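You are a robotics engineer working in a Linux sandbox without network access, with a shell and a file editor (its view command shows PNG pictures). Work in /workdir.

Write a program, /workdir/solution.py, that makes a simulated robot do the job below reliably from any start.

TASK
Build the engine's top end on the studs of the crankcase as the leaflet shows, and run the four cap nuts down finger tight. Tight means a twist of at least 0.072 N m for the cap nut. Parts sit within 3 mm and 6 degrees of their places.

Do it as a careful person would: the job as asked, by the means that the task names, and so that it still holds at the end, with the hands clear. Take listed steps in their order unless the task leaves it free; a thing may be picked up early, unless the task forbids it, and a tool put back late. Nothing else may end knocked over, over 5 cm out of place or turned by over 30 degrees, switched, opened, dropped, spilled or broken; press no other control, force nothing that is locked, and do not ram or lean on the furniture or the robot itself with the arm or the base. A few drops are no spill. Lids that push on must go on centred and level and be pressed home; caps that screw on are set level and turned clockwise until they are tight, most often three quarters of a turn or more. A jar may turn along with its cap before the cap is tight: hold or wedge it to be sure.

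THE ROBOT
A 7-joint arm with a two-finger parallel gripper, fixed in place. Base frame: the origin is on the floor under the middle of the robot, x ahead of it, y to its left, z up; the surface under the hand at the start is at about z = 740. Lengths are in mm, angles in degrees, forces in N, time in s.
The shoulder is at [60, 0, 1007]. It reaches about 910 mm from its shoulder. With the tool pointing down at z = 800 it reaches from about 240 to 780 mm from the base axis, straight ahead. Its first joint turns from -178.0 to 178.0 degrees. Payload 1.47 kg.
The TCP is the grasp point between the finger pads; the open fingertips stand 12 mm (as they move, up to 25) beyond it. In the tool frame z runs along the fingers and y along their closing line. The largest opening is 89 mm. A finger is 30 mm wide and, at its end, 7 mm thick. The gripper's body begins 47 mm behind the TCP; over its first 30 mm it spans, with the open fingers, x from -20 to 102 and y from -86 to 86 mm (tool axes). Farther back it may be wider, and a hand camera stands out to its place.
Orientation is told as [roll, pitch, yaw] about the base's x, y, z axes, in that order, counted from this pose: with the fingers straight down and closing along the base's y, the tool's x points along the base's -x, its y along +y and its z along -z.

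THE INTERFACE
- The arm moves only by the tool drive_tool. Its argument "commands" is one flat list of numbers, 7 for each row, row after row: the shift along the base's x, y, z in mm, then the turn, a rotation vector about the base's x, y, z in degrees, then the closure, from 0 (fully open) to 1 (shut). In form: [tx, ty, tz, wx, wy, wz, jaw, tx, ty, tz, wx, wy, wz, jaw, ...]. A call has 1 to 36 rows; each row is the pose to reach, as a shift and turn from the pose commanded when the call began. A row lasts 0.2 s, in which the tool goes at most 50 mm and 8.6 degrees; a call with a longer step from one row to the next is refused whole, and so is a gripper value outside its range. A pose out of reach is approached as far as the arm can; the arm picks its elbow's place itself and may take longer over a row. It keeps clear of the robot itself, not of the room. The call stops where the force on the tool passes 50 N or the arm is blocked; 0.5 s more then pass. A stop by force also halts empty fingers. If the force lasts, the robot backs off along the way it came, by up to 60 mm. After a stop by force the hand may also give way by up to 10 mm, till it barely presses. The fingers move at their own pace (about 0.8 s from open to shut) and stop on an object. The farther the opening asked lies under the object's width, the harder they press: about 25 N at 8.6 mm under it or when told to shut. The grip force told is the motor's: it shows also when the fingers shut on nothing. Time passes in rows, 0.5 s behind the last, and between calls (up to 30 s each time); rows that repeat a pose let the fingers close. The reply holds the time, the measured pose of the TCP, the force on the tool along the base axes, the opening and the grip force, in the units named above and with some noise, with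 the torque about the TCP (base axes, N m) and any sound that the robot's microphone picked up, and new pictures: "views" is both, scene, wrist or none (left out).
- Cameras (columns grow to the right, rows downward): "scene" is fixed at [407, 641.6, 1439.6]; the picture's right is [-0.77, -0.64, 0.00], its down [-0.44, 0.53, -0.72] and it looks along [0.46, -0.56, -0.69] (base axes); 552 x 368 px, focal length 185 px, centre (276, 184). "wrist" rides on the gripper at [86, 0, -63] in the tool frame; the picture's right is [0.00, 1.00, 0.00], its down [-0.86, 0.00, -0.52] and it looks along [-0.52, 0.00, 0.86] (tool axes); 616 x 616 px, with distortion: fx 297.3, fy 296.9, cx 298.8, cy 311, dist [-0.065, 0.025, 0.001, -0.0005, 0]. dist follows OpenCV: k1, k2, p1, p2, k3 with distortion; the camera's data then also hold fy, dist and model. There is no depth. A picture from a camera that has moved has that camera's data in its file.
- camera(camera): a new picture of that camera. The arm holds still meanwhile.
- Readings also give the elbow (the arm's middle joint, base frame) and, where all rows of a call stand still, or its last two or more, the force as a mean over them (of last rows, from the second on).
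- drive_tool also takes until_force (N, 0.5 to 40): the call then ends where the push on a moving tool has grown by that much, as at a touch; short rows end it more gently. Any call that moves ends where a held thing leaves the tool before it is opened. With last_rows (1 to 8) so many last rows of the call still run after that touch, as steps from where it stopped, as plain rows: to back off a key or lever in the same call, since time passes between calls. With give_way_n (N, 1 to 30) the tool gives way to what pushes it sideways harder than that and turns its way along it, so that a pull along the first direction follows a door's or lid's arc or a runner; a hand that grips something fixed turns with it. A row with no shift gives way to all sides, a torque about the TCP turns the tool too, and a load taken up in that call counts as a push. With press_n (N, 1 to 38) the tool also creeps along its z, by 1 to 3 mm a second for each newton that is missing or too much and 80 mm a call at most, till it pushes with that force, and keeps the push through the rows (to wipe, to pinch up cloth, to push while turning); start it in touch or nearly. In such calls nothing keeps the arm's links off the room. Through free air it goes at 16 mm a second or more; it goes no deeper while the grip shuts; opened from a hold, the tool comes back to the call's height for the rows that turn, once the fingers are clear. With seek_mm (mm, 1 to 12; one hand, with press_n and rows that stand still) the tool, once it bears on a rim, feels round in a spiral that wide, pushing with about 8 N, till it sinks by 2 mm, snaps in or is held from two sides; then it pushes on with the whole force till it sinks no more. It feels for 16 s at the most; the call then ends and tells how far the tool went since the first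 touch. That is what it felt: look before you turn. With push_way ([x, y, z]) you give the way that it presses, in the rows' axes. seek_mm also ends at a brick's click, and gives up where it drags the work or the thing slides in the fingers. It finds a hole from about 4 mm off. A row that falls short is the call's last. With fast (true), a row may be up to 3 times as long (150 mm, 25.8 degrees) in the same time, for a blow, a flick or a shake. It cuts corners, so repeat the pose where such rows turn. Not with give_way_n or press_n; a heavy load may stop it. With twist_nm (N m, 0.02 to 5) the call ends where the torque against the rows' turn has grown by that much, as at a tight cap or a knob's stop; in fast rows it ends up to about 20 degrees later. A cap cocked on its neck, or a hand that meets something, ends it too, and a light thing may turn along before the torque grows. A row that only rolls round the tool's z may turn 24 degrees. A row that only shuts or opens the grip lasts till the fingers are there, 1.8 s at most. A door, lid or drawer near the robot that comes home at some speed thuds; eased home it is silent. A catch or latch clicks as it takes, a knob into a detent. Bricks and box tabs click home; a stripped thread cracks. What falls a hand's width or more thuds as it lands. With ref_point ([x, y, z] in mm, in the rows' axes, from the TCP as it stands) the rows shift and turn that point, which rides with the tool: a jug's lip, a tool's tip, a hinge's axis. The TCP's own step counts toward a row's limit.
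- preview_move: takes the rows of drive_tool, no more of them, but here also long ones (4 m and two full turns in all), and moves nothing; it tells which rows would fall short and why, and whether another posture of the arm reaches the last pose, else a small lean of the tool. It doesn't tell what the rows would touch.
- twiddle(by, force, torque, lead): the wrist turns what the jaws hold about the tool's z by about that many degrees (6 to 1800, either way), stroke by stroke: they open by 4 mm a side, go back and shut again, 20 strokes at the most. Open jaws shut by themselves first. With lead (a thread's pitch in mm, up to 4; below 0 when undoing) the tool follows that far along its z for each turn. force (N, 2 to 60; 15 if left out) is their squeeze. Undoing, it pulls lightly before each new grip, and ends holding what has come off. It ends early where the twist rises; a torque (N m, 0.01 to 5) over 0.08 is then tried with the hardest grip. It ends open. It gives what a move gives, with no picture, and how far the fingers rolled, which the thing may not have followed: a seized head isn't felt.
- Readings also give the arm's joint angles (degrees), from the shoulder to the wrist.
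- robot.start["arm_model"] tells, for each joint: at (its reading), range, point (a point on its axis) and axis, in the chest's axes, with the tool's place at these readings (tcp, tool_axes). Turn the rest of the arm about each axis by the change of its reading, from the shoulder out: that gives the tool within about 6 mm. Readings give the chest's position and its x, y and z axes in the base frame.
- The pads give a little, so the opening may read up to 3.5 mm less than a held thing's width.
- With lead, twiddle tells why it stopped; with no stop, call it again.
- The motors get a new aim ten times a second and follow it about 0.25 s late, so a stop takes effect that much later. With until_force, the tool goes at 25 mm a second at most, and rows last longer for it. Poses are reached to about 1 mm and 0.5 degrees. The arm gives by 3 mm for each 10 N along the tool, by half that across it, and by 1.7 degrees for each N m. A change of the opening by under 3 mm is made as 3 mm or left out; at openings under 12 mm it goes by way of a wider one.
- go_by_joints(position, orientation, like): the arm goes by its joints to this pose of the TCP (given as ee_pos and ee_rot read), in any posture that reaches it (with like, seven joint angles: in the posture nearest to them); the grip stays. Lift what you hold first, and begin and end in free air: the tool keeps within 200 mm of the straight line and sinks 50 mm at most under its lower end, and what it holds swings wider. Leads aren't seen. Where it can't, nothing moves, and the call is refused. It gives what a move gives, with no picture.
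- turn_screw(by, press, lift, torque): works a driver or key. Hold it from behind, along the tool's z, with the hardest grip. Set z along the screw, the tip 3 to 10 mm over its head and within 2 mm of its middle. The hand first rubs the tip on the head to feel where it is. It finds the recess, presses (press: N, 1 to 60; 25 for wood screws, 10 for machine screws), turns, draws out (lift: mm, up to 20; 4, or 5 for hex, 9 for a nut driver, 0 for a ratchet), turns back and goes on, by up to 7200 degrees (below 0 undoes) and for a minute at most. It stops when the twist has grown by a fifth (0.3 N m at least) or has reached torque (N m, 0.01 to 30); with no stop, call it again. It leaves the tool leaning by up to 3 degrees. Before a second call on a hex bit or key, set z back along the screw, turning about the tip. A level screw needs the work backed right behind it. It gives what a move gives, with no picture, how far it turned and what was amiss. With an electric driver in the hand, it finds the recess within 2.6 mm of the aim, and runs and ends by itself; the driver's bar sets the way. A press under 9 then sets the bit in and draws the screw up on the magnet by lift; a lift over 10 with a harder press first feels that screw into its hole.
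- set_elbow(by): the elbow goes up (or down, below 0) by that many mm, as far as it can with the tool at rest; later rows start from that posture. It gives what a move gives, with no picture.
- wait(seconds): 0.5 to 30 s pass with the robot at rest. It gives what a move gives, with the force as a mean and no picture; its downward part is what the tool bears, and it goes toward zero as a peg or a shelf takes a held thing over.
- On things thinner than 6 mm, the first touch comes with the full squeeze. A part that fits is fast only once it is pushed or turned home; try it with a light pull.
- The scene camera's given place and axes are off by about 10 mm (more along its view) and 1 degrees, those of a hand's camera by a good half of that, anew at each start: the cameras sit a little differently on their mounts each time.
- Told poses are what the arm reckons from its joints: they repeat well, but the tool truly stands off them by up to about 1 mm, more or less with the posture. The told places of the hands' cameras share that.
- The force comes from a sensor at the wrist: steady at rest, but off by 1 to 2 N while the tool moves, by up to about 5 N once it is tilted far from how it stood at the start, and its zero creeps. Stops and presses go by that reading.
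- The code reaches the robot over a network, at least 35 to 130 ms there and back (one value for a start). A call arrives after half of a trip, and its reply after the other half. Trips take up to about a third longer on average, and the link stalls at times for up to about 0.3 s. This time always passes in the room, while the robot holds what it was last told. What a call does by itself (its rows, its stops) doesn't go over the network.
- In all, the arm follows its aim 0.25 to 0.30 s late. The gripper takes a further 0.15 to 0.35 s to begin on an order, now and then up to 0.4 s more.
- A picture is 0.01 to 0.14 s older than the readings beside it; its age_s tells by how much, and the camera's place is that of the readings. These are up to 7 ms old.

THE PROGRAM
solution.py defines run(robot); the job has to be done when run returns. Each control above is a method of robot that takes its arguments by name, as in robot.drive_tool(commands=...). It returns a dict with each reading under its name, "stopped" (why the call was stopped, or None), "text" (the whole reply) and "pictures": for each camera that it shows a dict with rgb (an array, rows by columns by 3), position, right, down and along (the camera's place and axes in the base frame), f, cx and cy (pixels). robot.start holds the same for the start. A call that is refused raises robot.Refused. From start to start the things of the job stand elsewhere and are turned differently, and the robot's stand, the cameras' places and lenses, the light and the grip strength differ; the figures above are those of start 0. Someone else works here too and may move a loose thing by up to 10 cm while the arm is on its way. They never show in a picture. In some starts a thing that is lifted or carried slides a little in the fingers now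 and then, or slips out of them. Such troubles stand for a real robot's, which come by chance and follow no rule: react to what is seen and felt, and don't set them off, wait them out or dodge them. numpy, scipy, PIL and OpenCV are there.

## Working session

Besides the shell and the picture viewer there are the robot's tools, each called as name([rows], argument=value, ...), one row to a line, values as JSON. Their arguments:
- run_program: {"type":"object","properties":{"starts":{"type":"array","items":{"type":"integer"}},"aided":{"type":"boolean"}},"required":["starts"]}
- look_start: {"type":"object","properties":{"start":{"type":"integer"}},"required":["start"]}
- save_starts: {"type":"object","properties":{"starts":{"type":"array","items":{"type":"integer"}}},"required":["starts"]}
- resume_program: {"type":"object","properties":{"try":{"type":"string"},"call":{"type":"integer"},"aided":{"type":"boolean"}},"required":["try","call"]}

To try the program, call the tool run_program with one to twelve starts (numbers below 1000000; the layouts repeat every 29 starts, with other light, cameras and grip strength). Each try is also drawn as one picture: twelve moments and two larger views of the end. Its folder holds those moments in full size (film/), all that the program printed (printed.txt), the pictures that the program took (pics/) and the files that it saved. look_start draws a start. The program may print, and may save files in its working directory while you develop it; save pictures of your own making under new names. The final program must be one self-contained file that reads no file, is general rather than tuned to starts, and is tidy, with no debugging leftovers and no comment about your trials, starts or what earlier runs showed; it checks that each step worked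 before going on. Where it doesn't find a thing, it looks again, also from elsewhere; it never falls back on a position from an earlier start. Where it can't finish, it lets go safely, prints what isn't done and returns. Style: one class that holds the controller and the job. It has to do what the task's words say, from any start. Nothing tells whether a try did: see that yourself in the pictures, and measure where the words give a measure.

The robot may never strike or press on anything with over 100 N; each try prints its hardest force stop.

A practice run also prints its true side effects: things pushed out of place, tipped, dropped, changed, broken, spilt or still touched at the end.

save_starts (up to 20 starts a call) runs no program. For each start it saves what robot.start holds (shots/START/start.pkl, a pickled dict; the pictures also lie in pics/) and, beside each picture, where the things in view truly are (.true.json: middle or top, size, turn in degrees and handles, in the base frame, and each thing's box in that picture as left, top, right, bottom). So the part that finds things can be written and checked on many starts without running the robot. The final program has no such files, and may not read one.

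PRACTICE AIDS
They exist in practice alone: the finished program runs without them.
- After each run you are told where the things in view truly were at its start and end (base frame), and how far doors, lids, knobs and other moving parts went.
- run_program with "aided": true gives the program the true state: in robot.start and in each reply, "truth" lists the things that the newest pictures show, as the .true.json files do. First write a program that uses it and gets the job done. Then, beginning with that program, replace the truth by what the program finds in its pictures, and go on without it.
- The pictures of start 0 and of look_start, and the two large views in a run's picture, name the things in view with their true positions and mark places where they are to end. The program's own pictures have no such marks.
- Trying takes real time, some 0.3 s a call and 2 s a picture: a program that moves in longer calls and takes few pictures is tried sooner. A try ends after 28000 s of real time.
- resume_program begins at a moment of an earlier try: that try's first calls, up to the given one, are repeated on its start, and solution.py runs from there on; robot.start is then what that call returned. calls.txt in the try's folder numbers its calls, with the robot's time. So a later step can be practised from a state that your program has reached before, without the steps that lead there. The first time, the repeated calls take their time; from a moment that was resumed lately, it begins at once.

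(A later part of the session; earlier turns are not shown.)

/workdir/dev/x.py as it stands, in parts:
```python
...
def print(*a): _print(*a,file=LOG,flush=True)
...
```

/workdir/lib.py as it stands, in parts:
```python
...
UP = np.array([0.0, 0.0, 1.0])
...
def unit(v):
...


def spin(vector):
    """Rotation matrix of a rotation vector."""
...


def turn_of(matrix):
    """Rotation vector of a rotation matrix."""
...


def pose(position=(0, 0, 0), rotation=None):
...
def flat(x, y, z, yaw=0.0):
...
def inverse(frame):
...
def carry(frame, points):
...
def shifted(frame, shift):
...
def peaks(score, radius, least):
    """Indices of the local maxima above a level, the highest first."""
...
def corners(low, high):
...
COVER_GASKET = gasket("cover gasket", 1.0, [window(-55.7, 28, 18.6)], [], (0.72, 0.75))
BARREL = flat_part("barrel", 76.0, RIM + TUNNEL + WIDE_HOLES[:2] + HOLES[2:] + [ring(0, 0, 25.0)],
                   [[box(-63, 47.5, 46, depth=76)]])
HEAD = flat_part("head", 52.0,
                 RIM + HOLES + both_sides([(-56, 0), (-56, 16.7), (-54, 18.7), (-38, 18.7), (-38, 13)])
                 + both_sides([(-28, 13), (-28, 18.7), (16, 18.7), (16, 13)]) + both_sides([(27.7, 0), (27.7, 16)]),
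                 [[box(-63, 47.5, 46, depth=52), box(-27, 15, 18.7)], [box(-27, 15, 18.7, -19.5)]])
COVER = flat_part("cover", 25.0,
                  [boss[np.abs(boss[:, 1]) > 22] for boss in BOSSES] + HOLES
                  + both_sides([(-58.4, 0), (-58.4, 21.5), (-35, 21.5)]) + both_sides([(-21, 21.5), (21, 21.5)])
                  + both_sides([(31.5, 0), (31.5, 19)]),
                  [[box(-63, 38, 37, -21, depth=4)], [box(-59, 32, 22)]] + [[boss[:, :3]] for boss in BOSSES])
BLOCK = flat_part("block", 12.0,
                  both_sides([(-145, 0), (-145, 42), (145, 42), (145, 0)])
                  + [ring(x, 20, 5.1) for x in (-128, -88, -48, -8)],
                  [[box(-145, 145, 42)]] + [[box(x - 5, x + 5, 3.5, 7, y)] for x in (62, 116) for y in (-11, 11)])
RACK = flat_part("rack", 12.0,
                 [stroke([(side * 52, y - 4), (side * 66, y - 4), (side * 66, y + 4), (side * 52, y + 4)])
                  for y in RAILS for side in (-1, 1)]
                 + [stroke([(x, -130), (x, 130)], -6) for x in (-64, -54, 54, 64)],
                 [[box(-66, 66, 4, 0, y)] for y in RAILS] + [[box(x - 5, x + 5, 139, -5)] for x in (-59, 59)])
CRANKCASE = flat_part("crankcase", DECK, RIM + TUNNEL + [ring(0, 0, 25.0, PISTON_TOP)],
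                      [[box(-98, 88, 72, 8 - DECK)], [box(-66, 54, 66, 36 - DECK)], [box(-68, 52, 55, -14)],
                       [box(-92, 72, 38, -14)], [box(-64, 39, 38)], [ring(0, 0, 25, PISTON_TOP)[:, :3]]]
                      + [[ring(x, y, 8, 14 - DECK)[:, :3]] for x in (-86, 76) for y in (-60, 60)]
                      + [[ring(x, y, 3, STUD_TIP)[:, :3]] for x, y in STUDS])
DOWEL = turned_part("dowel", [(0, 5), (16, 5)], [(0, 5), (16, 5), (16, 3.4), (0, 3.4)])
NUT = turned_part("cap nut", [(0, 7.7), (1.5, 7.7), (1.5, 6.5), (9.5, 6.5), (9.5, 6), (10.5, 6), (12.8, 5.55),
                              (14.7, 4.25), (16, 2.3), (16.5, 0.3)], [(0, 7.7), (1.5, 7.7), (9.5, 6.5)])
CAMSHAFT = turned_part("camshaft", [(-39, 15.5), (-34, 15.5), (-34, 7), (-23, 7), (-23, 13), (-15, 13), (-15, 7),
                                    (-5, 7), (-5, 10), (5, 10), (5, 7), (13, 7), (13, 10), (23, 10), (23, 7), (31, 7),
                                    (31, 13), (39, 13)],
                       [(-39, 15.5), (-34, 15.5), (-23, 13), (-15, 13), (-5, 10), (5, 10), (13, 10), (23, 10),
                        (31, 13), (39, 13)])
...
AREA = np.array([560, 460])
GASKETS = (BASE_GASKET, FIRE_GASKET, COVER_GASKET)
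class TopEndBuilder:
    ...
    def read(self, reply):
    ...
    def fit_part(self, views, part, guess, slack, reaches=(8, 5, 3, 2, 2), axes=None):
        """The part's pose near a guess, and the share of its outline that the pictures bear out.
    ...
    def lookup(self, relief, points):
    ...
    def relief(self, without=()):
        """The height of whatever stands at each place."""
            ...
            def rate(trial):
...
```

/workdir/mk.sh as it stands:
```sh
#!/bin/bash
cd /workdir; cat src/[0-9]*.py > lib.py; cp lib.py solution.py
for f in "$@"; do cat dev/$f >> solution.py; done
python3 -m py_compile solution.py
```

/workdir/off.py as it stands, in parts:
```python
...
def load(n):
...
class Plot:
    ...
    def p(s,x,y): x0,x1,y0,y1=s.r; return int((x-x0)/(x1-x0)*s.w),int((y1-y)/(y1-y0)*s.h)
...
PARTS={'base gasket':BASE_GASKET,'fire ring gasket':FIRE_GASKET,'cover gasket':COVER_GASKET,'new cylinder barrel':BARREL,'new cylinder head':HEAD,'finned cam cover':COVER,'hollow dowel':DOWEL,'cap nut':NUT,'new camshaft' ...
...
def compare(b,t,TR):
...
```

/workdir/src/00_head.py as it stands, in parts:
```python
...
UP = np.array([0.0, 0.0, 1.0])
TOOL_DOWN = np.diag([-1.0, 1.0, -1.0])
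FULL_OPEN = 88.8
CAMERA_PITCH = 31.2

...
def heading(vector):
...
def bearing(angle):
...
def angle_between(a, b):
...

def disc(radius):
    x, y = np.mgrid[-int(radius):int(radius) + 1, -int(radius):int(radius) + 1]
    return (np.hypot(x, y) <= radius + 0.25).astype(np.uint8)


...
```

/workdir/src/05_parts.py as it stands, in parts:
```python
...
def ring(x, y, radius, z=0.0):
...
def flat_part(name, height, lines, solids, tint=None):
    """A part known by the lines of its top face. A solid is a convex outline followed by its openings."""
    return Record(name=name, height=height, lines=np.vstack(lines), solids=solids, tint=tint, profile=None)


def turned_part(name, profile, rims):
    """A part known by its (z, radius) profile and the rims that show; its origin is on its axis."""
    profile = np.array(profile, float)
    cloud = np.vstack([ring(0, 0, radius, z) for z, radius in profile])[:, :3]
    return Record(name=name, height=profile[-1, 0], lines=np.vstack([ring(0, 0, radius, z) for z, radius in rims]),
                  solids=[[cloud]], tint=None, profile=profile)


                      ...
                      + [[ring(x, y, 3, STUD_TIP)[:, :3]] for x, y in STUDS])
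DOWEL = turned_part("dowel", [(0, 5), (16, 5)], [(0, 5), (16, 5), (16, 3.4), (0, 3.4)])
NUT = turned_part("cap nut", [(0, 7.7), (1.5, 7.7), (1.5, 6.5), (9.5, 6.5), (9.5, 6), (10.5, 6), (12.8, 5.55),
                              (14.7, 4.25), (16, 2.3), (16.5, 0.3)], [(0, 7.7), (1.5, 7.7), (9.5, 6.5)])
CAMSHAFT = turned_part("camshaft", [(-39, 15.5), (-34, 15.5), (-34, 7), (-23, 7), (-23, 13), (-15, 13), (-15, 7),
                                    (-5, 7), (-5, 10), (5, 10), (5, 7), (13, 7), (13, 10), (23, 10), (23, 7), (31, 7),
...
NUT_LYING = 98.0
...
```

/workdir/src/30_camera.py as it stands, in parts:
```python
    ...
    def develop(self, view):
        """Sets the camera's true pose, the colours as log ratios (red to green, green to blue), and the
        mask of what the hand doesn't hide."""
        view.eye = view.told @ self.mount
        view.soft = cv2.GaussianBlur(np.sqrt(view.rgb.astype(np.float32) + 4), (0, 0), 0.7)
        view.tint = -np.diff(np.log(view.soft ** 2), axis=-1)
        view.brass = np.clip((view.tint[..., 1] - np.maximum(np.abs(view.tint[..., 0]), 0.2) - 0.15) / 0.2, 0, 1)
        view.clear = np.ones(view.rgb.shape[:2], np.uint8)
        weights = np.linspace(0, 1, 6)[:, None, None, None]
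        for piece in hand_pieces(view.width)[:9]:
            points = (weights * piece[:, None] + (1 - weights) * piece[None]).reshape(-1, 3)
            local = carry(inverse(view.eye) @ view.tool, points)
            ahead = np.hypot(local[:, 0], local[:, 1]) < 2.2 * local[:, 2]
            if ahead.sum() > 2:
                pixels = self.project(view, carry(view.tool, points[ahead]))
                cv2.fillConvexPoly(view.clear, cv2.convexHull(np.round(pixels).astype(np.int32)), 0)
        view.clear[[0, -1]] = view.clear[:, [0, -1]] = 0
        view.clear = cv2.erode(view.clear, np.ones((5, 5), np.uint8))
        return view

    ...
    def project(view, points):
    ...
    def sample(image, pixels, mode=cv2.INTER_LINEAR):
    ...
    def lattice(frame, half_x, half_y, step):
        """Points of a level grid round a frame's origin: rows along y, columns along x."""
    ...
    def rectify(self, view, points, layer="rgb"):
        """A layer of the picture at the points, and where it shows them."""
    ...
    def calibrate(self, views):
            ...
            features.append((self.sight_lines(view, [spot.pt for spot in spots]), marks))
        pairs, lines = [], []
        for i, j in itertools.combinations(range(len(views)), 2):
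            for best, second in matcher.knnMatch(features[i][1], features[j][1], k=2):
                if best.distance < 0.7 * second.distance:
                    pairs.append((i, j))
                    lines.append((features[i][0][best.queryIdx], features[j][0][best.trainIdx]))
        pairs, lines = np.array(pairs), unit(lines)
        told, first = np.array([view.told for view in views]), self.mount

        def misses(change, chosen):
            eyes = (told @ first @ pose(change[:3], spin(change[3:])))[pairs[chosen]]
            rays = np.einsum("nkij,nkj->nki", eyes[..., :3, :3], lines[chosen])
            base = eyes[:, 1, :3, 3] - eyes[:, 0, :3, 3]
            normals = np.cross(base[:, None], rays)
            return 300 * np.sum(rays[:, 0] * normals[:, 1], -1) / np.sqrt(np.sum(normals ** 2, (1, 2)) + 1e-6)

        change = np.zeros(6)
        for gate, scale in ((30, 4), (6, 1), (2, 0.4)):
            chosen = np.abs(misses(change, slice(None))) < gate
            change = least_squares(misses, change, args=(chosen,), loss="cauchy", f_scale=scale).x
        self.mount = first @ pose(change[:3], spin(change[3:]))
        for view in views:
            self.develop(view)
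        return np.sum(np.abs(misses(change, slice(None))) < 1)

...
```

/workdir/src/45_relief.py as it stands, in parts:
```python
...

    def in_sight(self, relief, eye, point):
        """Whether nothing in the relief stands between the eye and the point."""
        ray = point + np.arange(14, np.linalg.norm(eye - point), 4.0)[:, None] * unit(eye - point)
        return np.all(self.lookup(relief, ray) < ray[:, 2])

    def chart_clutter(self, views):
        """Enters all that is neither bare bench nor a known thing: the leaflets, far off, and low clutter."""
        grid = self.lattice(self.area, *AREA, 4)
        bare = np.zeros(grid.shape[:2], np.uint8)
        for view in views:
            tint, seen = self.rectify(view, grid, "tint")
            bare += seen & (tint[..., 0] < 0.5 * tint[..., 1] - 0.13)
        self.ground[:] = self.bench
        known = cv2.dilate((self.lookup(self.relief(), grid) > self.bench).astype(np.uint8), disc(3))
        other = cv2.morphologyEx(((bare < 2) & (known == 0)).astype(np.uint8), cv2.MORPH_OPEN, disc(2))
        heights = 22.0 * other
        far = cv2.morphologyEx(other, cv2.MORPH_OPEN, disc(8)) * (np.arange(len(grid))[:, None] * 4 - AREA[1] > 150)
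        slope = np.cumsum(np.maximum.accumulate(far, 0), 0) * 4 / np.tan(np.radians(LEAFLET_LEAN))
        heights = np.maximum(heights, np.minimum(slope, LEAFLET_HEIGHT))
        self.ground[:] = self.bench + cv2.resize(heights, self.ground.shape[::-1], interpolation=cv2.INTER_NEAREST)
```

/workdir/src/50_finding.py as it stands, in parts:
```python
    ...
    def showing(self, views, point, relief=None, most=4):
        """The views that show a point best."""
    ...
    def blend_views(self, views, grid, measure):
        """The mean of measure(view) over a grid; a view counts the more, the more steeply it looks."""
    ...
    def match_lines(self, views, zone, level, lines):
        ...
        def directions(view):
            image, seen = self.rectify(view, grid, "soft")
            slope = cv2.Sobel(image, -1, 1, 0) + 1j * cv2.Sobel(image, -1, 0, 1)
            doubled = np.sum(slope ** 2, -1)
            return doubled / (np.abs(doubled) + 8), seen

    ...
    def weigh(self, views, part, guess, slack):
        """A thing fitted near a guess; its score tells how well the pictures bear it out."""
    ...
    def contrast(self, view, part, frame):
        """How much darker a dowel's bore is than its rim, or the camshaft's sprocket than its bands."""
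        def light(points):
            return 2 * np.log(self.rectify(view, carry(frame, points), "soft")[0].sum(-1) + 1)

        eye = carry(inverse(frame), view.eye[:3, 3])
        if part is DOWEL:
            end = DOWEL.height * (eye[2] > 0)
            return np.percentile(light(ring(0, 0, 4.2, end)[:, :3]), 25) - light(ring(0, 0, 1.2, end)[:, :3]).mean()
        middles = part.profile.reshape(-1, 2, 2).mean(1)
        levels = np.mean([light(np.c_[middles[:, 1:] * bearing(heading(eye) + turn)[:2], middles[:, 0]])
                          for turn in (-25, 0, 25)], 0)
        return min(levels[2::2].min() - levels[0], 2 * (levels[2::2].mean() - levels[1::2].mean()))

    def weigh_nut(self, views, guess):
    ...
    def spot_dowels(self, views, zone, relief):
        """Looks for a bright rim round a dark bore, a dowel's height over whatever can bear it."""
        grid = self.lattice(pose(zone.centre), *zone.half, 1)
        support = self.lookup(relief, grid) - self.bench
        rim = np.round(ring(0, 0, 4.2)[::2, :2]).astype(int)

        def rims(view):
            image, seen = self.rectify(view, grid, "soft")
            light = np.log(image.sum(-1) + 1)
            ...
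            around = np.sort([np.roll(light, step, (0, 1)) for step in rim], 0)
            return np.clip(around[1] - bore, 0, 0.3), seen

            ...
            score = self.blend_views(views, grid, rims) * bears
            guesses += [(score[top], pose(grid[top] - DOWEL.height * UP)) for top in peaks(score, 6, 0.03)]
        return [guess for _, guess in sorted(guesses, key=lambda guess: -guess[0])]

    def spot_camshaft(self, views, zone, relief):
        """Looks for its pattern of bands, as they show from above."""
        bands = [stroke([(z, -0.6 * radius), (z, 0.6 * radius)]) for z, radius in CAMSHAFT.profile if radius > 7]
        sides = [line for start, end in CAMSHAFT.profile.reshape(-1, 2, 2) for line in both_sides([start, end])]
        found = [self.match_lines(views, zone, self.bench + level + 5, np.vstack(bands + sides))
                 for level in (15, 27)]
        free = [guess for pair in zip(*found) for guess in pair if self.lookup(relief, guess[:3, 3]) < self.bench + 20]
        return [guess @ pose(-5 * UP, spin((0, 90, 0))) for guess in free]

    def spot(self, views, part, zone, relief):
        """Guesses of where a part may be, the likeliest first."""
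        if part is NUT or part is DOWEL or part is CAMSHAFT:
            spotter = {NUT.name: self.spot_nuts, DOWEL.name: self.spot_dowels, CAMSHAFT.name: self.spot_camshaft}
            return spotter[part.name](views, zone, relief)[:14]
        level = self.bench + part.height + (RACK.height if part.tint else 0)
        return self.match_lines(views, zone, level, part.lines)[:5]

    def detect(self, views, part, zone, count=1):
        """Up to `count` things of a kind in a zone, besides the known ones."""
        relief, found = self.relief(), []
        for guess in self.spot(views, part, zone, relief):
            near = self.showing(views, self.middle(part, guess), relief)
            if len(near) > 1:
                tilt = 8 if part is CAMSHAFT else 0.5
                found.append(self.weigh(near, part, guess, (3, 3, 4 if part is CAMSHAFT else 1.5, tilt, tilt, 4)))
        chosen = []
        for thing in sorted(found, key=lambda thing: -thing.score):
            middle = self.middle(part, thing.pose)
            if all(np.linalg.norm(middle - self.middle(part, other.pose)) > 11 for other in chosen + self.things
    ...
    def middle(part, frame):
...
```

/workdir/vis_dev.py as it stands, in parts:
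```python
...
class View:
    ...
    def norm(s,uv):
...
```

View /workdir/v/a.png

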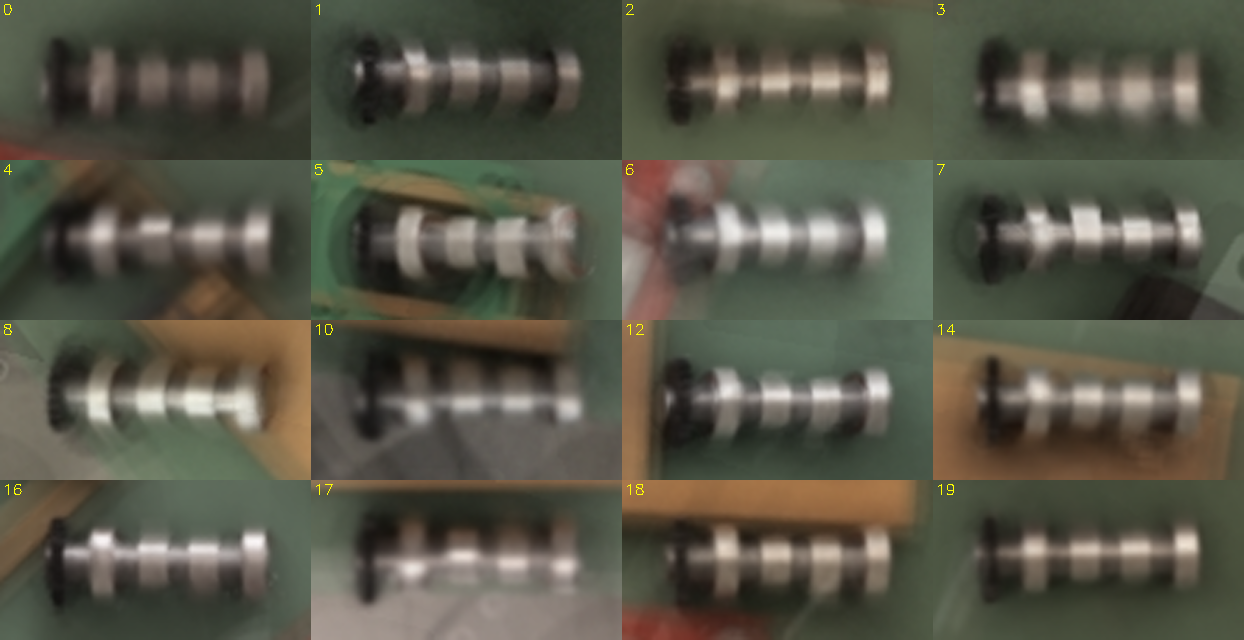

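```bash
cd /workdir; python3 - <<'E'
s=open('src/50_finding.py').read()
i=s.index("    def spot_camshaft"); j=s.index("    def spot(self")
s=s[:i]+'''    def spot_camshaft(self, views, zone, relief):
        """Looks for its four bright bands and its black sprocket."""
        grid = self.lattice(pose(zone.centre), *zone.half, 1.5)
        low = self.lookup(relief, grid) < self.bench + 20
        stations = CAMSHAFT.profile[:, 0].reshape(-1, 2).mean(1)
        guesses = []
        for level in (15, 25):
            grid[..., 2] = self.bench + level + 8
            light = cv2.blur(self.blend_views(views, grid, lambda view: self.rectify(view, grid, "light")), (2, 2))
            best, yaws = np.zeros(light.shape), np.zeros(light.shape)
            for yaw in range(0, 360, 6):
                steps = np.round(carry(flat(0, 0, 0, yaw), [[(x, y, 0) for x in stations] for y in (-5, 0, 5)]) / 1.5)
                levels = np.mean([[np.roll(light, -step[1::-1].astype(int), (0, 1)) for step in row] for row in steps], 0)
                score = self.banding(levels)
                yaws[score > best] = yaw
                best = np.maximum(best, score)
            guesses += [(best[top], flat(*grid[top], yaws[top]) @ pose(-8 * UP, spin((0, 90, 0))))
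                        for top in peaks(best * low, 8, 0.05)]
        return [guess for _, guess in sorted(guesses, key=lambda guess: -guess[0])]

    @staticmethod
    def banding(levels):
        """How much the camshaft's bands stand out, from the light on each of its nine sections."""
        bands, gaps = levels[2::2], levels[1::2]
        steps = np.minimum(bands - gaps, np.concatenate([bands[:-1] - gaps[1:], bands[-1:] - gaps[-1:]]))
        return np.minimum(0.5 * (bands.min(0) - levels[0]), steps.min(0) + steps.mean(0))

'''+s[j:]
s=s.replace('''            return 2 * np.log(self.rectify(view, carry(frame, points), "soft")[0].sum(-1) + 1)
''','''            return self.rectify(view, carry(frame, points), "light")[0]
''')
s=s.replace('''        return min(levels[2::2].min() - levels[0], 2 * (levels[2::2].mean() - levels[1::2].mean()))
''','''        return self.banding(levels)
''')
s=s.replace('''            image, seen = self.rectify(view, grid, "soft")
            light = np.log(image.sum(-1) + 1)
''','''            light, seen = self.rectify(view, grid, "light")
''').replace("np.clip(around[1] - bore, 0, 0.3)","np.clip(around[1] - bore, 0, 0.6)").replace("peaks(score, 6, 0.03)","peaks(score, 6, 0.06)")
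open('src/50_finding.py','w').write(s)
s=open('src/30_camera.py').read()
s=s.replace('''        view.tint = ''','''        view.light = 2 * np.log(view.soft.mean(-1))
        view.tint = ''')
open('src/30_camera.py','w').write(s)
E
./mk.sh
cat > /tmp/cam.py <<'E'
import sys; sys.path.insert(0,'/workdir')
from off import *
import os
np.set_printoptions(precision=1,suppress=True,linewidth=200)
def world(n):
    b=load(n); b.area=b.E; b.ground=np.full((2*AREA[1]+1,2*AREA[0]+1),740,np.float32)
    ext=np.abs(carry(pose(rotation=b.E[:3,:3]),corners((-400,-330,0),(400,330,0)))).max(0)[:2]
    b.zone=Record(centre=b.E[:3,3],half=ext.round()); f='/tmp/things%d.pk'%n
    P={p.name:p for p in list(PARTS.values())+[CRANKCASE]}
    if not os.path.exists(f):
        E,sh=b.fit_part(b.V[-4:],CRANKCASE,shifted(b.E,UP*100),(6,6,1,.1,.1,3),(12,8,5,3,2))
        b.things=[Record(part=CRANKCASE,pose=E)]
        for part in (BLOCK,RACK,BARREL,HEAD,COVER)+GASKETS: b.things+=b.detect(b.V[4:],part,b.zone)
        pickle.dump([(t.part.name,t.pose) for t in b.things],open(f,'wb'))
    b.things=[Record(part=P[k],pose=p) for k,p in pickle.load(open(f,'rb'))]
    return b
if __name__=='__main__':
  part={'c':CAMSHAFT,'d':DOWEL,'n':NUT}[sys.argv[1]]
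  for n in map(int,sys.argv[2:]):
    b=world(n); V=b.V[4:]; R=b.relief(); t0=time.time(); G=b.spot(V,part,b.zone,R); s='%d %.1fs'%(n,time.time()-t0)
    for k,g in enumerate(G[:8]):
        near=b.showing(V,b.middle(part,g),R)
        d0,q=compare(b,Record(part=part,pose=g),b.TR); ok=np.linalg.norm(d0[:2])<8
        if len(near)<2:
            if ok: s+=' [%d hidden]'%k
            continue
        tilt=8 if part is CAMSHAFT else .5
        t=b.weigh(near,part,g,(3,3,4 if part is CAMSHAFT else 1.5,tilt,tilt,4)); d,q=compare(b,t,b.TR)
        c=np.mean([b.contrast(v,part,t.pose) for v in near]) if part is not NUT else 0
        if ok: s+=' [%d T %.2f c%.2f d%.1f>%.1f]'%(k,t.score,c,np.linalg.norm(d0),np.linalg.norm(d))
        elif t.score>.2: s+=' (%d F %.2f c%.2f %s)'%(k,t.score,c,carry(inverse(b.E),t.pose[:3,3]).round())
    print(s)
E
par(){ (python3 "$@" 0 1 2 3 4 5 6 7 > /tmp/o1 2>&1 &  python3 "$@" 8 10 12 14 16 17 18 19 > /tmp/o2 2>&1; wait); cat /tmp/o1 /tmp/o2; }; declare -f par > par.sh; par /tmp/cam.py c; par /tmp/cam.py d
```

```text
0 4.4s [0 T 0.59 c0.32 d4.4>2.5] [1 T 0.60 c0.32 d10.6>2.2] (6 F 0.30 c0.16 [119.  34.  13.])
1 3.4s [0 T 0.67 c0.31 d1.5>1.0] [1 T 0.65 c0.31 d10.4>0.8] (4 F 0.35 c0.16 [325. -48.  14.])
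2 7.0s [3 T 0.59 c0.46 d1.0>1.4]
3 3.1s [0 T 0.00 c-0.55 d3.5>2.0] [2 T 0.00 c-0.54 d11.2>1.6]
4 2.7s [0 T 0.58 c0.39 d1.8>2.7] [1 T 0.56 c0.41 d10.5>2.2]
5 2.9s [0 T 0.69 c0.32 d5.4>0.6] [1 T 0.63 c0.34 d7.3>1.2]
6 3.2s [1 T 0.53 c0.35 d5.5>5.5] [3 T 0.49 c0.36 d7.0>3.5] (7 F 0.49 c0.26 [125. -62.  15.])
7 2.7s [0 T 0.22 c0.12 d3.1>1.4] [1 T 0.49 c0.25 d10.8>0.4]
8 4.0s [0 T 0.03 c0.01 d4.6>2.8] [1 T 0.03 c0.01 d6.6>3.0]
10 7.3s [5 T 0.58 c0.44 d1.7>1.3]
12 6.6s [1 T 0.04 c0.02 d2.4>1.7] [6 T 0.06 c0.03 d10.4>1.6]
14 2.9s [0 T 0.00 c-0.12 d2.1>1.4] [4 T 0.00 c0.00 d12.9>11.9]
16 3.3s [0 T 0.64 c0.56 d1.0>1.2] [1 T 0.64 c0.56 d10.1>1.1]
17 6.6s [0 T 0.61 c0.39 d1.4>1.4]
18 6.6s [0 T 0.67 c0.66 d1.6>1.5] [6 T 0.67 c0.65 d10.2>1.4]
19 7.0s [1 T 0.56 c0.54 d2.2>2.3]
0 3.9s [0 T 0.53 c0.89 d0.3>2.0] [1 T 0.10 c0.05 d0.3>3.3] [2 T 0.62 c1.01 d1.3>1.4] [3 T 0.58 c0.99 d1.0>1.0]
1 3.4s [0 T 0.64 c1.51 d1.6>0.9] [1 T 0.61 c1.24 d0.3>0.5] (2 F 0.29 c0.14 [-340. -155.    1.]) [3 T 0.65 c1.05 d0.3>0.8] [4 T 0.00 c-0.02 d0.3>2.1]
2 6.8s [0 T 0.67 c1.29 d0.8>0.6] [1 T 0.82 c1.47 d0.8>1.0] [2 T 0.60 c1.40 d0.8>0.9] [4 T 0.66 c1.37 d0.7>0.2]
3 3.3s [0 T 0.57 c0.85 d1.4>1.4] [1 T 0.69 c0.92 d0.0>0.9] [2 T 0.64 c0.85 d0.0>1.3] [3 T 0.61 c0.62 d1.0>0.6]
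4 3.0s [0 T 0.51 c0.60 d1.0>2.3] [1 T 0.63 c0.32 d1.4>3.0] [2 T 0.61 c0.55 d1.4>1.7] [3 T 0.55 c0.47 d1.4>1.1]
5 3.2s [0 T 0.74 c0.99 d0.0>0.5] [1 T 0.73 c1.11 d1.0>1.1] [2 T 0.81 c1.09 d1.4>0.7] [3 T 0.70 c1.13 d0.0>0.4]
6 3.1s [0 T 0.63 c1.03 d0.0>1.0] [1 T 0.74 c1.07 d1.4>0.7] [2 T 0.57 c0.90 d2.2>1.5] [3 T 0.60 c0.87 d1.4>1.0]
7 3.6s [0 T 0.73 c1.70 d0.3>0.2] [1 T 0.71 c0.68 d1.2>0.6] [2 T 0.74 c1.52 d0.3>0.6] [3 T 0.56 c1.05 d0.7>1.0]
8 3.5s [0 T 0.61 c1.10 d1.4>1.7] [1 T 0.59 c0.84 d1.0>1.5] [2 T 0.68 c1.26 d2.0>1.9] [3 T 0.69 c1.19 d1.4>1.1]
10 6.9s [0 T 0.52 c0.29 d0.7>2.6] [1 T 0.57 c0.78 d0.7>0.9] [2 T 0.55 c0.39 d2.1>1.9] [3 T 0.57 c0.45 d1.7>1.7] (4 F 0.48 c0.46 [-139. -225.    0.])
12 7.4s [0 T 0.80 c1.55 d0.4>0.6] [1 T 0.79 c1.42 d0.4>0.7] [2 T 0.75 c1.29 d0.7>0.6] [3 T 0.40 c0.22 d0.8>2.1]
14 3.0s [0 T 0.65 c1.04 d1.0>0.7] [1 T 0.66 c1.08 d0.0>1.0] [2 T 0.65 c1.27 d1.0>0.8] [3 T 0.65 c0.92 d1.0>0.6]
16 3.3s [0 T 0.76 c1.14 d0.7>0.4] [1 T 0.62 c1.44 d1.0>1.1] [2 T 0.70 c1.30 d1.0>0.9] [3 T 0.83 c1.41 d1.0>0.7]
17 6.6s [0 T 0.67 c0.84 d1.4>1.4] [1 T 0.68 c0.73 d1.4>2.0] [2 T 0.00 c-0.01 d1.4>4.3] [3 T 0.69 c0.97 d1.9>1.5]
18 7.1s [0 T 0.75 c1.36 d0.7>0.7] [1 T 0.64 c0.38 d0.7>2.8] [2 T 0.77 c1.35 d0.7>0.9] (6 F 0.58 c0.40 [ 111. -104.    1.])
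19 6.6s [0 T 0.78 c1.24 d0.4>0.5] [1 T 0.69 c1.33 d0.4>0.3] [2 T 0.63 c0.83 d0.4>0.3] [3 T 0.73 c1.31 d0.4>0.5] (6 F 0.60 c0.30 [ 161. -528.   -0.])
```

```bash
cd /workdir; cat > /tmp/a.py <<'E'
import sys; sys.path.insert(0,'/workdir'); sys.path.insert(0,'/tmp')
from cam import *
np.set_printoptions(precision=1,suppress=True,linewidth=200)
for n in (4,10,17,5):
    b=world(n); D=inverse(b.m0)@b.mount; print(n,'mount',D[:3,3],turn_of(D).round(2).tolist(), open(sorted(glob.glob('/workdir/runs/*_start%d/log.txt'%n))[-1]).read().split('cal')[-1][:8].strip())
    for t in b.things:
        if t.part in (BARREL,HEAD,BLOCK,COVER_GASKET):
            s='  %-7s'%t.part.name[:7]
            for k,v in enumerate(b.V):
                if b.showing([v],t.pose[:3,3]) and unit(v.eye[:3,3]-t.pose[:3,3])[2]>.75:
                    F,sh=b.fit_part([v],t.part,t.pose,(3,3,.01,.01,.01,1)); s+=' %d:%s'%(k,(F-t.pose)[:2,3])
            print(s)
E
python3 /tmp/a.py
```

```text
4 mount [ 4.6 -3.6 -6.2] [0.36, -0.42, -0.52] 4776 [
  block   0:[-0.2  0.5] 1:[ 0.4 -0.4] 2:[-0.2  0.6] 4:[-0.2  0.9] 6:[0.6 0.4] 7:[-0.3 -0.1] 8:[-0.2 -0.2] 9:[ 0.5 -0.2] 11:[-0.4 -1.6] 12:[-0.1  0. ] 13:[0.8 0.1] 14:[0.8 0.1] 15:[0.4 0.1]
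  barrel  1:[-1.1  0.7] 8:[0. 0.] 10:[ 0.  -1.3] 11:[-0.  -0.2]
  head    1:[ 0.3 -0.2] 8:[0.2 0. ] 9:[-0.1  0.3] 10:[0.1 0.2] 11:[-0.3 -0.2]
  cover g 0:[ 0.2 -0.8] 1:[ 0.3 -0.7] 2:[ 0.3 -0.2] 3:[0.5 0.5] 4:[0.2 0.4] 5:[-0.2 -0.1] 6:[ 0.1 -0. ] 7:[ 0.1 -0.7] 9:[ 0.  -0.5] 13:[ 0.2 -0.5] 15:[-0.  -0.4]
10 mount [-6.  -3.7 -5.7] [0.25, -0.49, -0.29] 3098 [-
  block   0:[-1.1  0.4] 1:[-0.4  0.1] 2:[-0.5  0.2] 4:[-0.5  0.4] 6:[0.3 0. ] 7:[-0.3  0.2] 8:[ 0.  -0.4] 9:[0.6 0.2] 11:[ 0.2 -0. ] 12:[0.1 0.1] 14:[-0.3  0.3] 15:[0. 0.]
  barrel  1:[-0.4  0.6] 8:[-0.3 -0.2] 10:[-0.2  0. ] 11:[0.2 0. ]
  head    1:[-0.2  0.2] 8:[-0.5 -0.2] 9:[ 0.2 -0.1] 10:[ 0.1 -0.1] 11:[0.4 0.3]
  cover g 0:[-0.6 -0.3] 1:[-0.3 -0. ] 2:[-0.2 -0.1] 4:[-0.2 -0.3] 5:[0.2 0.1] 6:[0.1 0.2] 7:[0.  0.1] 9:[ 0.4 -0.2] 13:[0.1 0.1] 15:[-0.2  0. ]
17 mount [ 3.  -1.1  0.2] [-0.02, -0.04, -0.12] 3356 [
  block   0:[-0.6 -0.2] 1:[-0.4 -0.3] 2:[-0.6  0.1] 4:[-0.3 -0.3] 6:[-0.  0.] 7:[-0.4 -0. ] 8:[-0.1 -0. ] 11:[ 0.2 -0.6] 12:[0.2 0. ] 13:[ 0.2 -0.1] 14:[0.4 0.1] 15:[ 0.2 -0.1]
  barrel  1:[-0.5  0.2] 8:[-0.2  0.1] 11:[ 0.7 -0.5]
  head    1:[-0.4  0. ] 8:[-0.2  0.3] 10:[-0.1 -0.1] 11:[-0.  -0.2]
  cover g 0:[-0.4 -0.1] 1:[-0.3 -0.3] 2:[-0.4 -0.2] 3:[-0.3 -0. ] 4:[ 0.  -0.2] 5:[-0.   0.1] 6:[0.1 0.2] 7:[-0.2 -0.1] 9:[-0.4  0.7] 14:[ 0.1 -0.2]
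5 mount [ 3.4 -1.4 -0.7] [0.1, -0.13, 0.31] 3361 [
  block   0:[-0.5 -0.1] 2:[-0.4  0.1] 3:[-0.1 -0.1] 4:[0.  0.1] 7:[-0.3 -0.1] 8:[-0.2 -0.1] 9:[ 0.4 -0.1] 11:[-0.2 -0.6] 12:[-0.1  0. ] 13:[0.1 0. ] 14:[ 0.1 -0.1] 15:[0.3 0.1]
  barrel  0:[-0.   0.2] 1:[0.1 0.1] 2:[-0.3  0.2] 3:[0.2 0.1] 8:[0. 0.] 11:[ 0.  -0.2]
  head    0:[0.1 0.3] 1:[-0.2  0.2] 2:[-0.3  0.4] 3:[ 0.2 -0. ] 8:[-0.  0.] 9:[0.1 0.2] 10:[-0.2  0.2] 11:[ 0.1 -0.2] 13:[ 0. -0.] 15:[0.2 0.1]
  cover g 3:[ 0.  -0.2] 4:[ 0.1 -0. ] 5:[0.  0.1] 6:[ 0.1 -0. ] 7:[-0.2  0. ] 13:[-0.1 -0.1] 15:[0.3 0. ]
```

```bash
cd /workdir; python3 - <<'E'
s=open('src/45_relief.py').read()
i=s.index("    def in_sight"); j=s.index("    def chart_clutter")
s=s[:i]+'''    def in_sight(self, relief, eye, points):
        """Whether nothing in the relief stands between the eye and each point."""
        rays = points[..., None, :] + np.arange(12, 200, 8.0)[:, None] * unit(eye - points)[..., None, :]
        return np.all(self.lookup(relief, rays) < rays[..., 2], -1)

'''+s[j:]
open('src/45_relief.py','w').write(s)
E
cat > src/50_finding.py <<'E'

    # ------------------------------------------------------------------ finding things

    def showing(self, views, point, relief, most=4):
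        """The views that show a point best."""
        good = [view for view in views if self.rectify(view, point[None])[1][0]
                and self.in_sight(relief, view.eye[:3, 3], point + 8 * UP)]
        return sorted(good, key=lambda view: np.linalg.norm(view.eye[:3, 3] - point))[:most]

    def zone_grid(self, zone, level, step):
        return self.lattice(shifted(zone.frame, level * UP), *zone.half, step)

    def blend_views(self, views, grid, relief, layer, measure=lambda image: image):
        """The mean of a measure of the views' layer over a grid; the steeper a view, the more it counts."""
        total, count, coarse = 0, 1e-3, grid[::4, ::4]
        for view in views:
            image, seen = self.rectify(view, grid, layer)
            eye = view.eye[:3, 3]
            weight = unit(eye - coarse)[..., 2] ** 6 * (0.02 + self.in_sight(relief, eye, coarse))
            weight = cv2.resize(weight, seen.shape[::-1]) * cv2.erode(seen.astype(np.uint8), disc(3))
            total, count = total + weight * measure(image), count + weight
        return total / count

    def spot_flat(self, views, zone, relief, part):
        """Looks for the lines of a part's top face among the edges seen at that height."""
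        def directions(image):
            doubled = np.sum((cv2.Sobel(image, -1, 1, 0) + 1j * cv2.Sobel(image, -1, 0, 1)) ** 2, -1)
            return doubled / (np.abs(doubled) + 8)

        grid = self.zone_grid(zone, part.height + (RACK.height if part.tint else 0), 2)
        field = self.blend_views(views, grid, relief, "soft", directions)
        field = cv2.GaussianBlur(field.real, (0, 0), 0.7) + 1j * cv2.GaussianBlur(field.imag, (0, 0), 0.7)
        size = [fft.next_fast_len(length + 80) for length in field.shape]
        spectrum = fft.fft2(field.astype(np.complex64), size)
        points, tangents = part.lines[:, 0] + 1j * part.lines[:, 1], part.lines[:, 3] + 1j * part.lines[:, 4]
        best, yaws = np.zeros(field.shape), np.zeros(field.shape)
        for yaw in np.arange(0, 360, 240 / np.abs(points).max()):
            turn = np.exp(1j * np.radians(yaw))
            pattern, cells = np.zeros(size, np.complex64), np.round(points * turn / 2)
            np.add.at(pattern, (cells.imag.astype(int), cells.real.astype(int)), -(tangents * turn) ** 2 / len(points))
            score = fft.ifft2(spectrum * fft.fft2(pattern).conj()).real[:len(field), :field.shape[1]]
            yaws[score > best] = yaw
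            best = np.maximum(best, score)
        return [(best[top], pose(grid[top], zone.frame[:3, :3]) @ flat(0, 0, 0, yaws[top]))
                for top in peaks(best, 8, 0.08)[:5]]

    def spot_nuts(self, views, zone, relief):
        """Looks for small patches of brass."""
        guesses = []
        for level in (7, 19):
            grid = self.zone_grid(zone, level, 2)
            brass = self.blend_views(views, grid, relief, "brass")
            score = cv2.GaussianBlur(brass, (0, 0), 1.5) - 2 * cv2.GaussianBlur(brass, (0, 0), 7)
            guesses += [(score[top], pose(grid[top] - 7 * UP)) for top in peaks(score, 5, 0.1)]
        return guesses

    def spot_dowels(self, views, zone, relief):
        """Looks for a bright rim round a dark bore, a dowel's height over whatever can bear it."""
        def rims(light):
            around = np.sort([np.roll(light, step, (0, 1)) for step in np.int32(ring(0, 0, 4.2)[::2, :2].round())], 0)
            return np.clip(around[1] - cv2.blur(light, (3, 3)), 0, 0.6)

        guesses = []
        for level in (0, 8, 12.5):
            grid = self.zone_grid(zone, level + DOWEL.height, 1)
            bears = np.abs(self.lookup(relief, grid) - self.bench - level) < 3
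            score = self.blend_views(views, grid, relief, "light", rims) * cv2.dilate(bears.astype(np.uint8), disc(2))
            guesses += [(score[top], pose(grid[top] - DOWEL.height * UP)) for top in peaks(score, 6, 0.06)]
        return guesses

    def spot_camshaft(self, views, zone, relief):
        """Looks for its four bright bands and its black sprocket."""
        spots = [[(x, y, 0) for x in CAMSHAFT.profile[:, 0].reshape(-1, 2).mean(1)] for y in (-5, 0, 5)]
        guesses = []
        for level in (23, 33):
            grid = self.zone_grid(zone, level, 1.5)
            light = cv2.blur(self.blend_views(views, grid, relief, "light"), (2, 2))
            best, yaws = np.zeros(light.shape), np.zeros(light.shape)
            for yaw in range(0, 360, 6):
                steps = np.int32(np.round(carry(flat(0, 0, 0, yaw), spots) / 1.5))
                score = self.banding(np.mean([[np.roll(light, -step[1::-1], (0, 1)) for step in row]
                                              for row in steps], 0))
                yaws[score > best] = yaw
                best = np.maximum(best, score)
            best *= self.lookup(relief, grid) < self.bench + 20
            guesses += [(best[top], pose(grid[top] - 8 * UP, zone.frame[:3, :3] @ spin((0, 0, yaws[top])) @ ON_ITS_SIDE))
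                        for top in peaks(best, 8, 0.05)]
        return guesses

    @staticmethod
    def banding(levels):
        """How much the camshaft's bands stand out, from the light on each of its nine sections."""
        bands, gaps = levels[2::2], levels[1::2]
        steps = np.minimum(bands - gaps, np.concatenate([bands[:-1] - gaps[1:], bands[-1:] - gaps[-1:]]))
        return np.minimum(0.5 * (bands.min(0) - levels[0]), steps.min(0) + steps.mean(0))

    def contrast(self, views, part, frame):
        """How clearly a dowel's bore or the camshaft's bands show."""
        def light(view, points):
            return self.rectify(view, carry(frame, points), "light")[0]

        results = []
        for view in views:
            eye = carry(inverse(frame), view.eye[:3, 3])
            if part is DOWEL:
                rim, bore = (light(view, ring(0, 0, radius, DOWEL.height * (eye[2] > 0))[:, :3]) for radius in (4.2, 1))
                results.append(0.5 * (np.percentile(rim, 25) - bore.mean()))
            else:
                z, radius = part.profile.reshape(-1, 2, 2).mean(1).T
                levels = np.array([light(view, np.c_[np.outer(radius, bearing(heading(eye) + turn)[:2]), z])
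                                   for turn in range(-50, 51, 20)])
                results.append(self.banding(np.r_[np.sort(levels[:, 0])[1], levels[:, 1:].mean(0)]))
        return np.percentile(results, 70)

    def tint_of(self, views, frame):
        """The colour of a gasket's two long sides."""
        spots = carry(frame, [(x, y, 0) for x in range(-14, 15, 4) for y in (-33, 33)])
        samples = [tint[seen] for tint, seen in (self.rectify(view, spots, "tint") for view in views)]
        return np.median(np.vstack(samples + [np.zeros((1, 2))]), 0)

    def weigh(self, views, part, guess):
        """A thing fitted near a guess; its score tells how well the pictures bear it out."""
        if part is NUT:
            return self.weigh_nut(views, guess)
        if part is DOWEL:
            frame, score = self.fit_part(views, part, guess, (2, 2, 0.7, 2, 2, 2), (3, 2, 2))
        else:
            slack = (3, 3, 4, 8, 8, 4) if part is CAMSHAFT else (3, 3, 1.5, 1, 1, 4)
            frame, score = self.fit_part(views, part, guess, slack)
        if part.tint and np.linalg.norm(self.tint_of(views, frame) - part.tint) > 0.25:
            score = 0.0
        if part.profile is not None:
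            score *= np.clip(self.contrast(views, part, frame) / 0.25, 0, 1)
        return Record(part=part, pose=frame, score=score)

    def weigh_nut(self, views, guess):
        """Tries the ways a nut can stand or lie round the guess's middle against the brass in the pictures."""
        middle = carry(guess, (0, 0, 7))
        overlap = self.brass_overlap(views, middle)

        def placed(tilt, values):
            rotation = spin((0, 0, 8 * values[3])) @ spin((0, tilt, 0))
            return pose(middle + values[:3] - 7 * rotation[:, 2], rotation)

        def tried(tilt, values, steps):
            moves = np.eye(4)[:4 if tilt == NUT_LYING else 3]
            return *climb(lambda trial: overlap(placed(tilt, trial)), values, moves, steps), tilt

        centred = tried(0, np.zeros(4), (3, 1.5))[1]
        lying = max((tried(NUT_LYING, centred + (0, 0, 0, yaw / 8), (1,)) for yaw in range(0, 360, 45)), key=first)[1]
        score, values, tilt = max((tried(tilt, values, (1, 0.5, 0.5, 0.25))
                                   for tilt, values in ((0, centred), (180, centred), (NUT_LYING, lying))), key=first)
        return Record(part=NUT, pose=placed(tilt, values), score=score)

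    def brass_overlap(self, views, middle):
        """A function that tells how well a nut at a pose covers the brass that is seen round a point."""
        cloud = NUT.solids[0][0]
        pieces = [cloud[cloud[:, 2] < 2], cloud[np.hypot(cloud[:, 0], cloud[:, 1]) < 7]]
        patches = []
        for view in views:
            centre = self.project(view, middle)
            step = view.lens[0, 0] / carry(inverse(view.eye), middle)[2] / 2
            pixels = centre + step * np.moveaxis(np.mgrid[-36:37, -36:37][::-1], 0, -1)
            patches.append((view, centre, step, self.sample(view.brass, pixels),
                            self.sample(view.clear, pixels, cv2.INTER_NEAREST)))

        def overlap(frame):
            shared, either = 0, 1e-6
            for view, centre, step, brass, seen in patches:
                shape = np.zeros(brass.shape, np.uint8)
                for piece in pieces:
                    pixels = (self.project(view, carry(frame, piece)) - centre) / step + 36
                    cv2.fillConvexPoly(shape, cv2.convexHull(np.int32(16 * pixels + 0.5)), 255, cv2.LINE_AA, 4)
                shared += np.sum(seen * np.minimum(shape / 255, brass))
                either += np.sum(seen * np.maximum(shape / 255, brass))
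            return shared / either

        return overlap

    def detect(self, views, part, zone, count=1):
        """Up to `count` things of a kind in a zone, besides the known ones."""
        relief, found = self.relief(), []
        if part.profile is None:
            guesses = self.spot_flat(views, zone, relief, part)
        else:
            spot = self.spot_nuts if part is NUT else self.spot_dowels if part is DOWEL else self.spot_camshaft
            guesses = spot(views, zone, relief)
        for _, guess in sorted(guesses, key=first, reverse=True)[:14]:
            near = self.showing(views, self.middle(part, guess), relief)
            if len(near) > 1:
                found.append(self.weigh(near, part, guess))
        chosen = []
        for thing in sorted(found, key=lambda thing: -thing.score):
            others = [self.middle(part, other.pose) for other in chosen + self.things if other.part is part]
            if all(np.linalg.norm((self.middle(part, thing.pose) - other)[:2]) > 11 for other in others):
                chosen.append(thing)
        return [thing for thing in chosen[:count] if thing.score > part.least]

    @staticmethod
    def middle(part, frame):
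        return carry(frame, (0, 0, 0 if part.profile is None else part.profile[[0, -1], 0].mean()))
E
python3 - <<'E'
s=open('/workdir/src/00_head.py').read()
s=s.replace('''def disc(radius):''','''def first(entry):
    return entry[0]


def climb(rate, values, moves, steps):
    """Raises rate(values) by trying each move at each step size; returns the rate and the values."""
    best = rate(values)
    for step in steps:
        for move in itertools.chain(*zip(moves, -moves)):
            while (score := rate(values + step * move)) > best:
                values, best = values + step * move, score
    return best, values


def disc(radius):''')
s=s.replace("TOOL_DOWN = np.diag([-1.0, 1.0, -1.0])\n","TOOL_DOWN = np.diag([-1.0, 1.0, -1.0])\nON_ITS_SIDE = np.array([[0.0, 0.0, 1.0], [0.0, 1.0, 0.0], [-1.0, 0.0, 0.0]])\n")
open('/workdir/src/00_head.py','w').write(s)
s=open('/workdir/src/05_parts.py').read()
s=s.replace("tint=tint, profile=None)","tint=tint, profile=None, least=0.5)").replace("tint=None, profile=profile)","tint=None, profile=profile, least=least)").replace("def turned_part(name, profile, rims):","def turned_part(name, least, profile, rims):")
s=s.replace('turned_part("dowel", ','turned_part("dowel", 0.35, ').replace('turned_part("cap nut", ','turned_part("cap nut", 0.5, ').replace('turned_part("camshaft", ','turned_part("camshaft", 0.35, ')
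open('/workdir/src/05_parts.py','w').write(s)
s=open('/workdir/src/30_camera.py').read()
s=s.replace("told, first = np.array([view.told for view in views]), self.mount","told, mount = np.array([view.told for view in views]), self.mount").replace("told @ first @","told @ mount @").replace("self.mount = first @","self.mount = mount @")
open('/workdir/src/30_camera.py','w').write(s)
s=open('/tmp/cam.py').read()
s=s.replace("b.zone=Record(centre=b.E[:3,3],half=ext.round())","b.zone=Record(frame=b.E,half=(400,320))")
i=s.index("if __name__")
s=s[:i]+'''if __name__=='__main__':
  for n in map(int,sys.argv[1:]):
    b=world(n); V=b.V[4:]; s='%d'%n
    for part,cnt in ((CAMSHAFT,1),(NUT,4),(DOWEL,4)):
        part.least=.2; t0=time.time(); F=b.detect(V,part,b.zone,cnt+2); b.things+=F[:cnt]; s+=' | %.0fs'%(time.time()-t0)
        for t in F:
            d,q=compare(b,t,b.TR); d=np.linalg.norm(d)
            s+=' %.2f'%t.score+('' if d<2.5 else '(%.0f)'%d if d<15 else 'F')
            if part is NUT and d<15 and abs(angle_between(t.pose[:3,2],UP)-q['tilt'])>15: s+='T'
    print(s)
    b.chart_clutter(b.V); H=b.relief()
    P={p.name:p for p in list(PARTS.values())+[CRANKCASE]}
    pickle.dump(([(t.part.name,t.pose) for t in b.things],b.ground),open('/tmp/full%d.pk'%n,'wb'))
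    cv2.imwrite('/workdir/v/map%d.png'%n,cv2.applyColorMap(np.clip(np.sqrt(H-740)*16,0,255).astype(np.uint8),cv2.COLORMAP_TURBO)[::-1])
'''
open('/tmp/cam.py','w').write(s)
E
./mk.sh; rm /tmp/things*.pk; . ./par.sh; par /tmp/cam.py; python3 mont.py v/a.png 4 0.33 $(for n in 0 1 2 3 4 5 6 7 8 10 12 14 16 17 18 19; do echo v/map$n.png; done)
```

```text
0 | 4s 0.59 0.57F 0.28F | 3s 0.89 0.88 0.86 0.83(11)T 0.25F 0.25F | 5s 0.61 0.60 0.58 0.51
1 | 4s 0.66 0.51F | 3s 0.89 0.81 0.65(4) 0.61 0.25F 0.23F | 4s 0.76 0.70 0.66 0.61 0.38F
2 | 3s 0.59 0.25F | 2s 0.81 0.78 0.75 0.73 0.30F 0.24F | 4s 0.82 0.69 0.67 0.65 0.31F
3 | 3s 0.63 0.57F | 3s 0.89 0.85 0.81 0.75 0.49F | 5s 0.72 0.69 0.66 0.62
4 | 4s 0.58(3) 0.39F 0.24F | 3s 0.85 0.81 0.74 0.70 | 5s 0.67 0.64 0.60 0.52 0.48F 0.41F
5 | 4s 0.69 | 3s 0.90 0.87 0.87 0.83 | 5s 0.83 0.77 0.75 0.74 0.26F
6 | 3s 0.49(5) 0.46F | 3s 0.88 0.88 0.85 0.67 | 5s 0.74 0.70 0.65 0.62 0.21F 0.20F
7 | 4s 0.59 0.29F 0.22F | 3s 0.91 0.90 0.88 0.82 0.32F 0.26F | 4s 0.76 0.73 0.71 0.56 0.33F 0.31F
8 | 4s 0.63(3) 0.43F | 3s 0.89 0.86 0.86 0.70 0.29F 0.26F | 4s 0.71 0.71 0.68 0.61 0.20F
10 | 3s 0.58 | 3s 0.86 0.85 0.82 0.75 0.21F | 4s 0.59 0.56 0.55 0.45
12 | 3s 0.64 0.32F 0.24F | 3s 0.88 0.84 0.83 0.69 | 4s 0.77 0.77 0.76 0.74 0.21F
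14 | 4s 0.47(4) 0.22F | 3s 0.89 0.81 0.78 0.77 | 5s 0.67 0.65 0.65 0.54 0.45F
16 | 4s 0.64 0.35F 0.24F | 3s 0.83 0.77(3) 0.75 0.74 0.41F 0.33F | 5s 0.83 0.73 0.69 0.66 0.34F 0.23F
17 | 4s 0.59 0.30F 0.22F | 3s 0.89 0.87 0.84 0.78 0.34F | 5s 0.72 0.68 0.65 0.64
18 | 3s 0.68 0.67F | 3s 0.89 0.88 0.81 0.77 0.52F 0.30F | 5s 0.81 0.78 0.77 0.73 0.22F
19 | 4s 0.56 0.41F | 3s 0.90 0.90 0.89 0.87 0.37F 0.22F | 4s 0.77 0.71 0.67 0.66 0.21F
```

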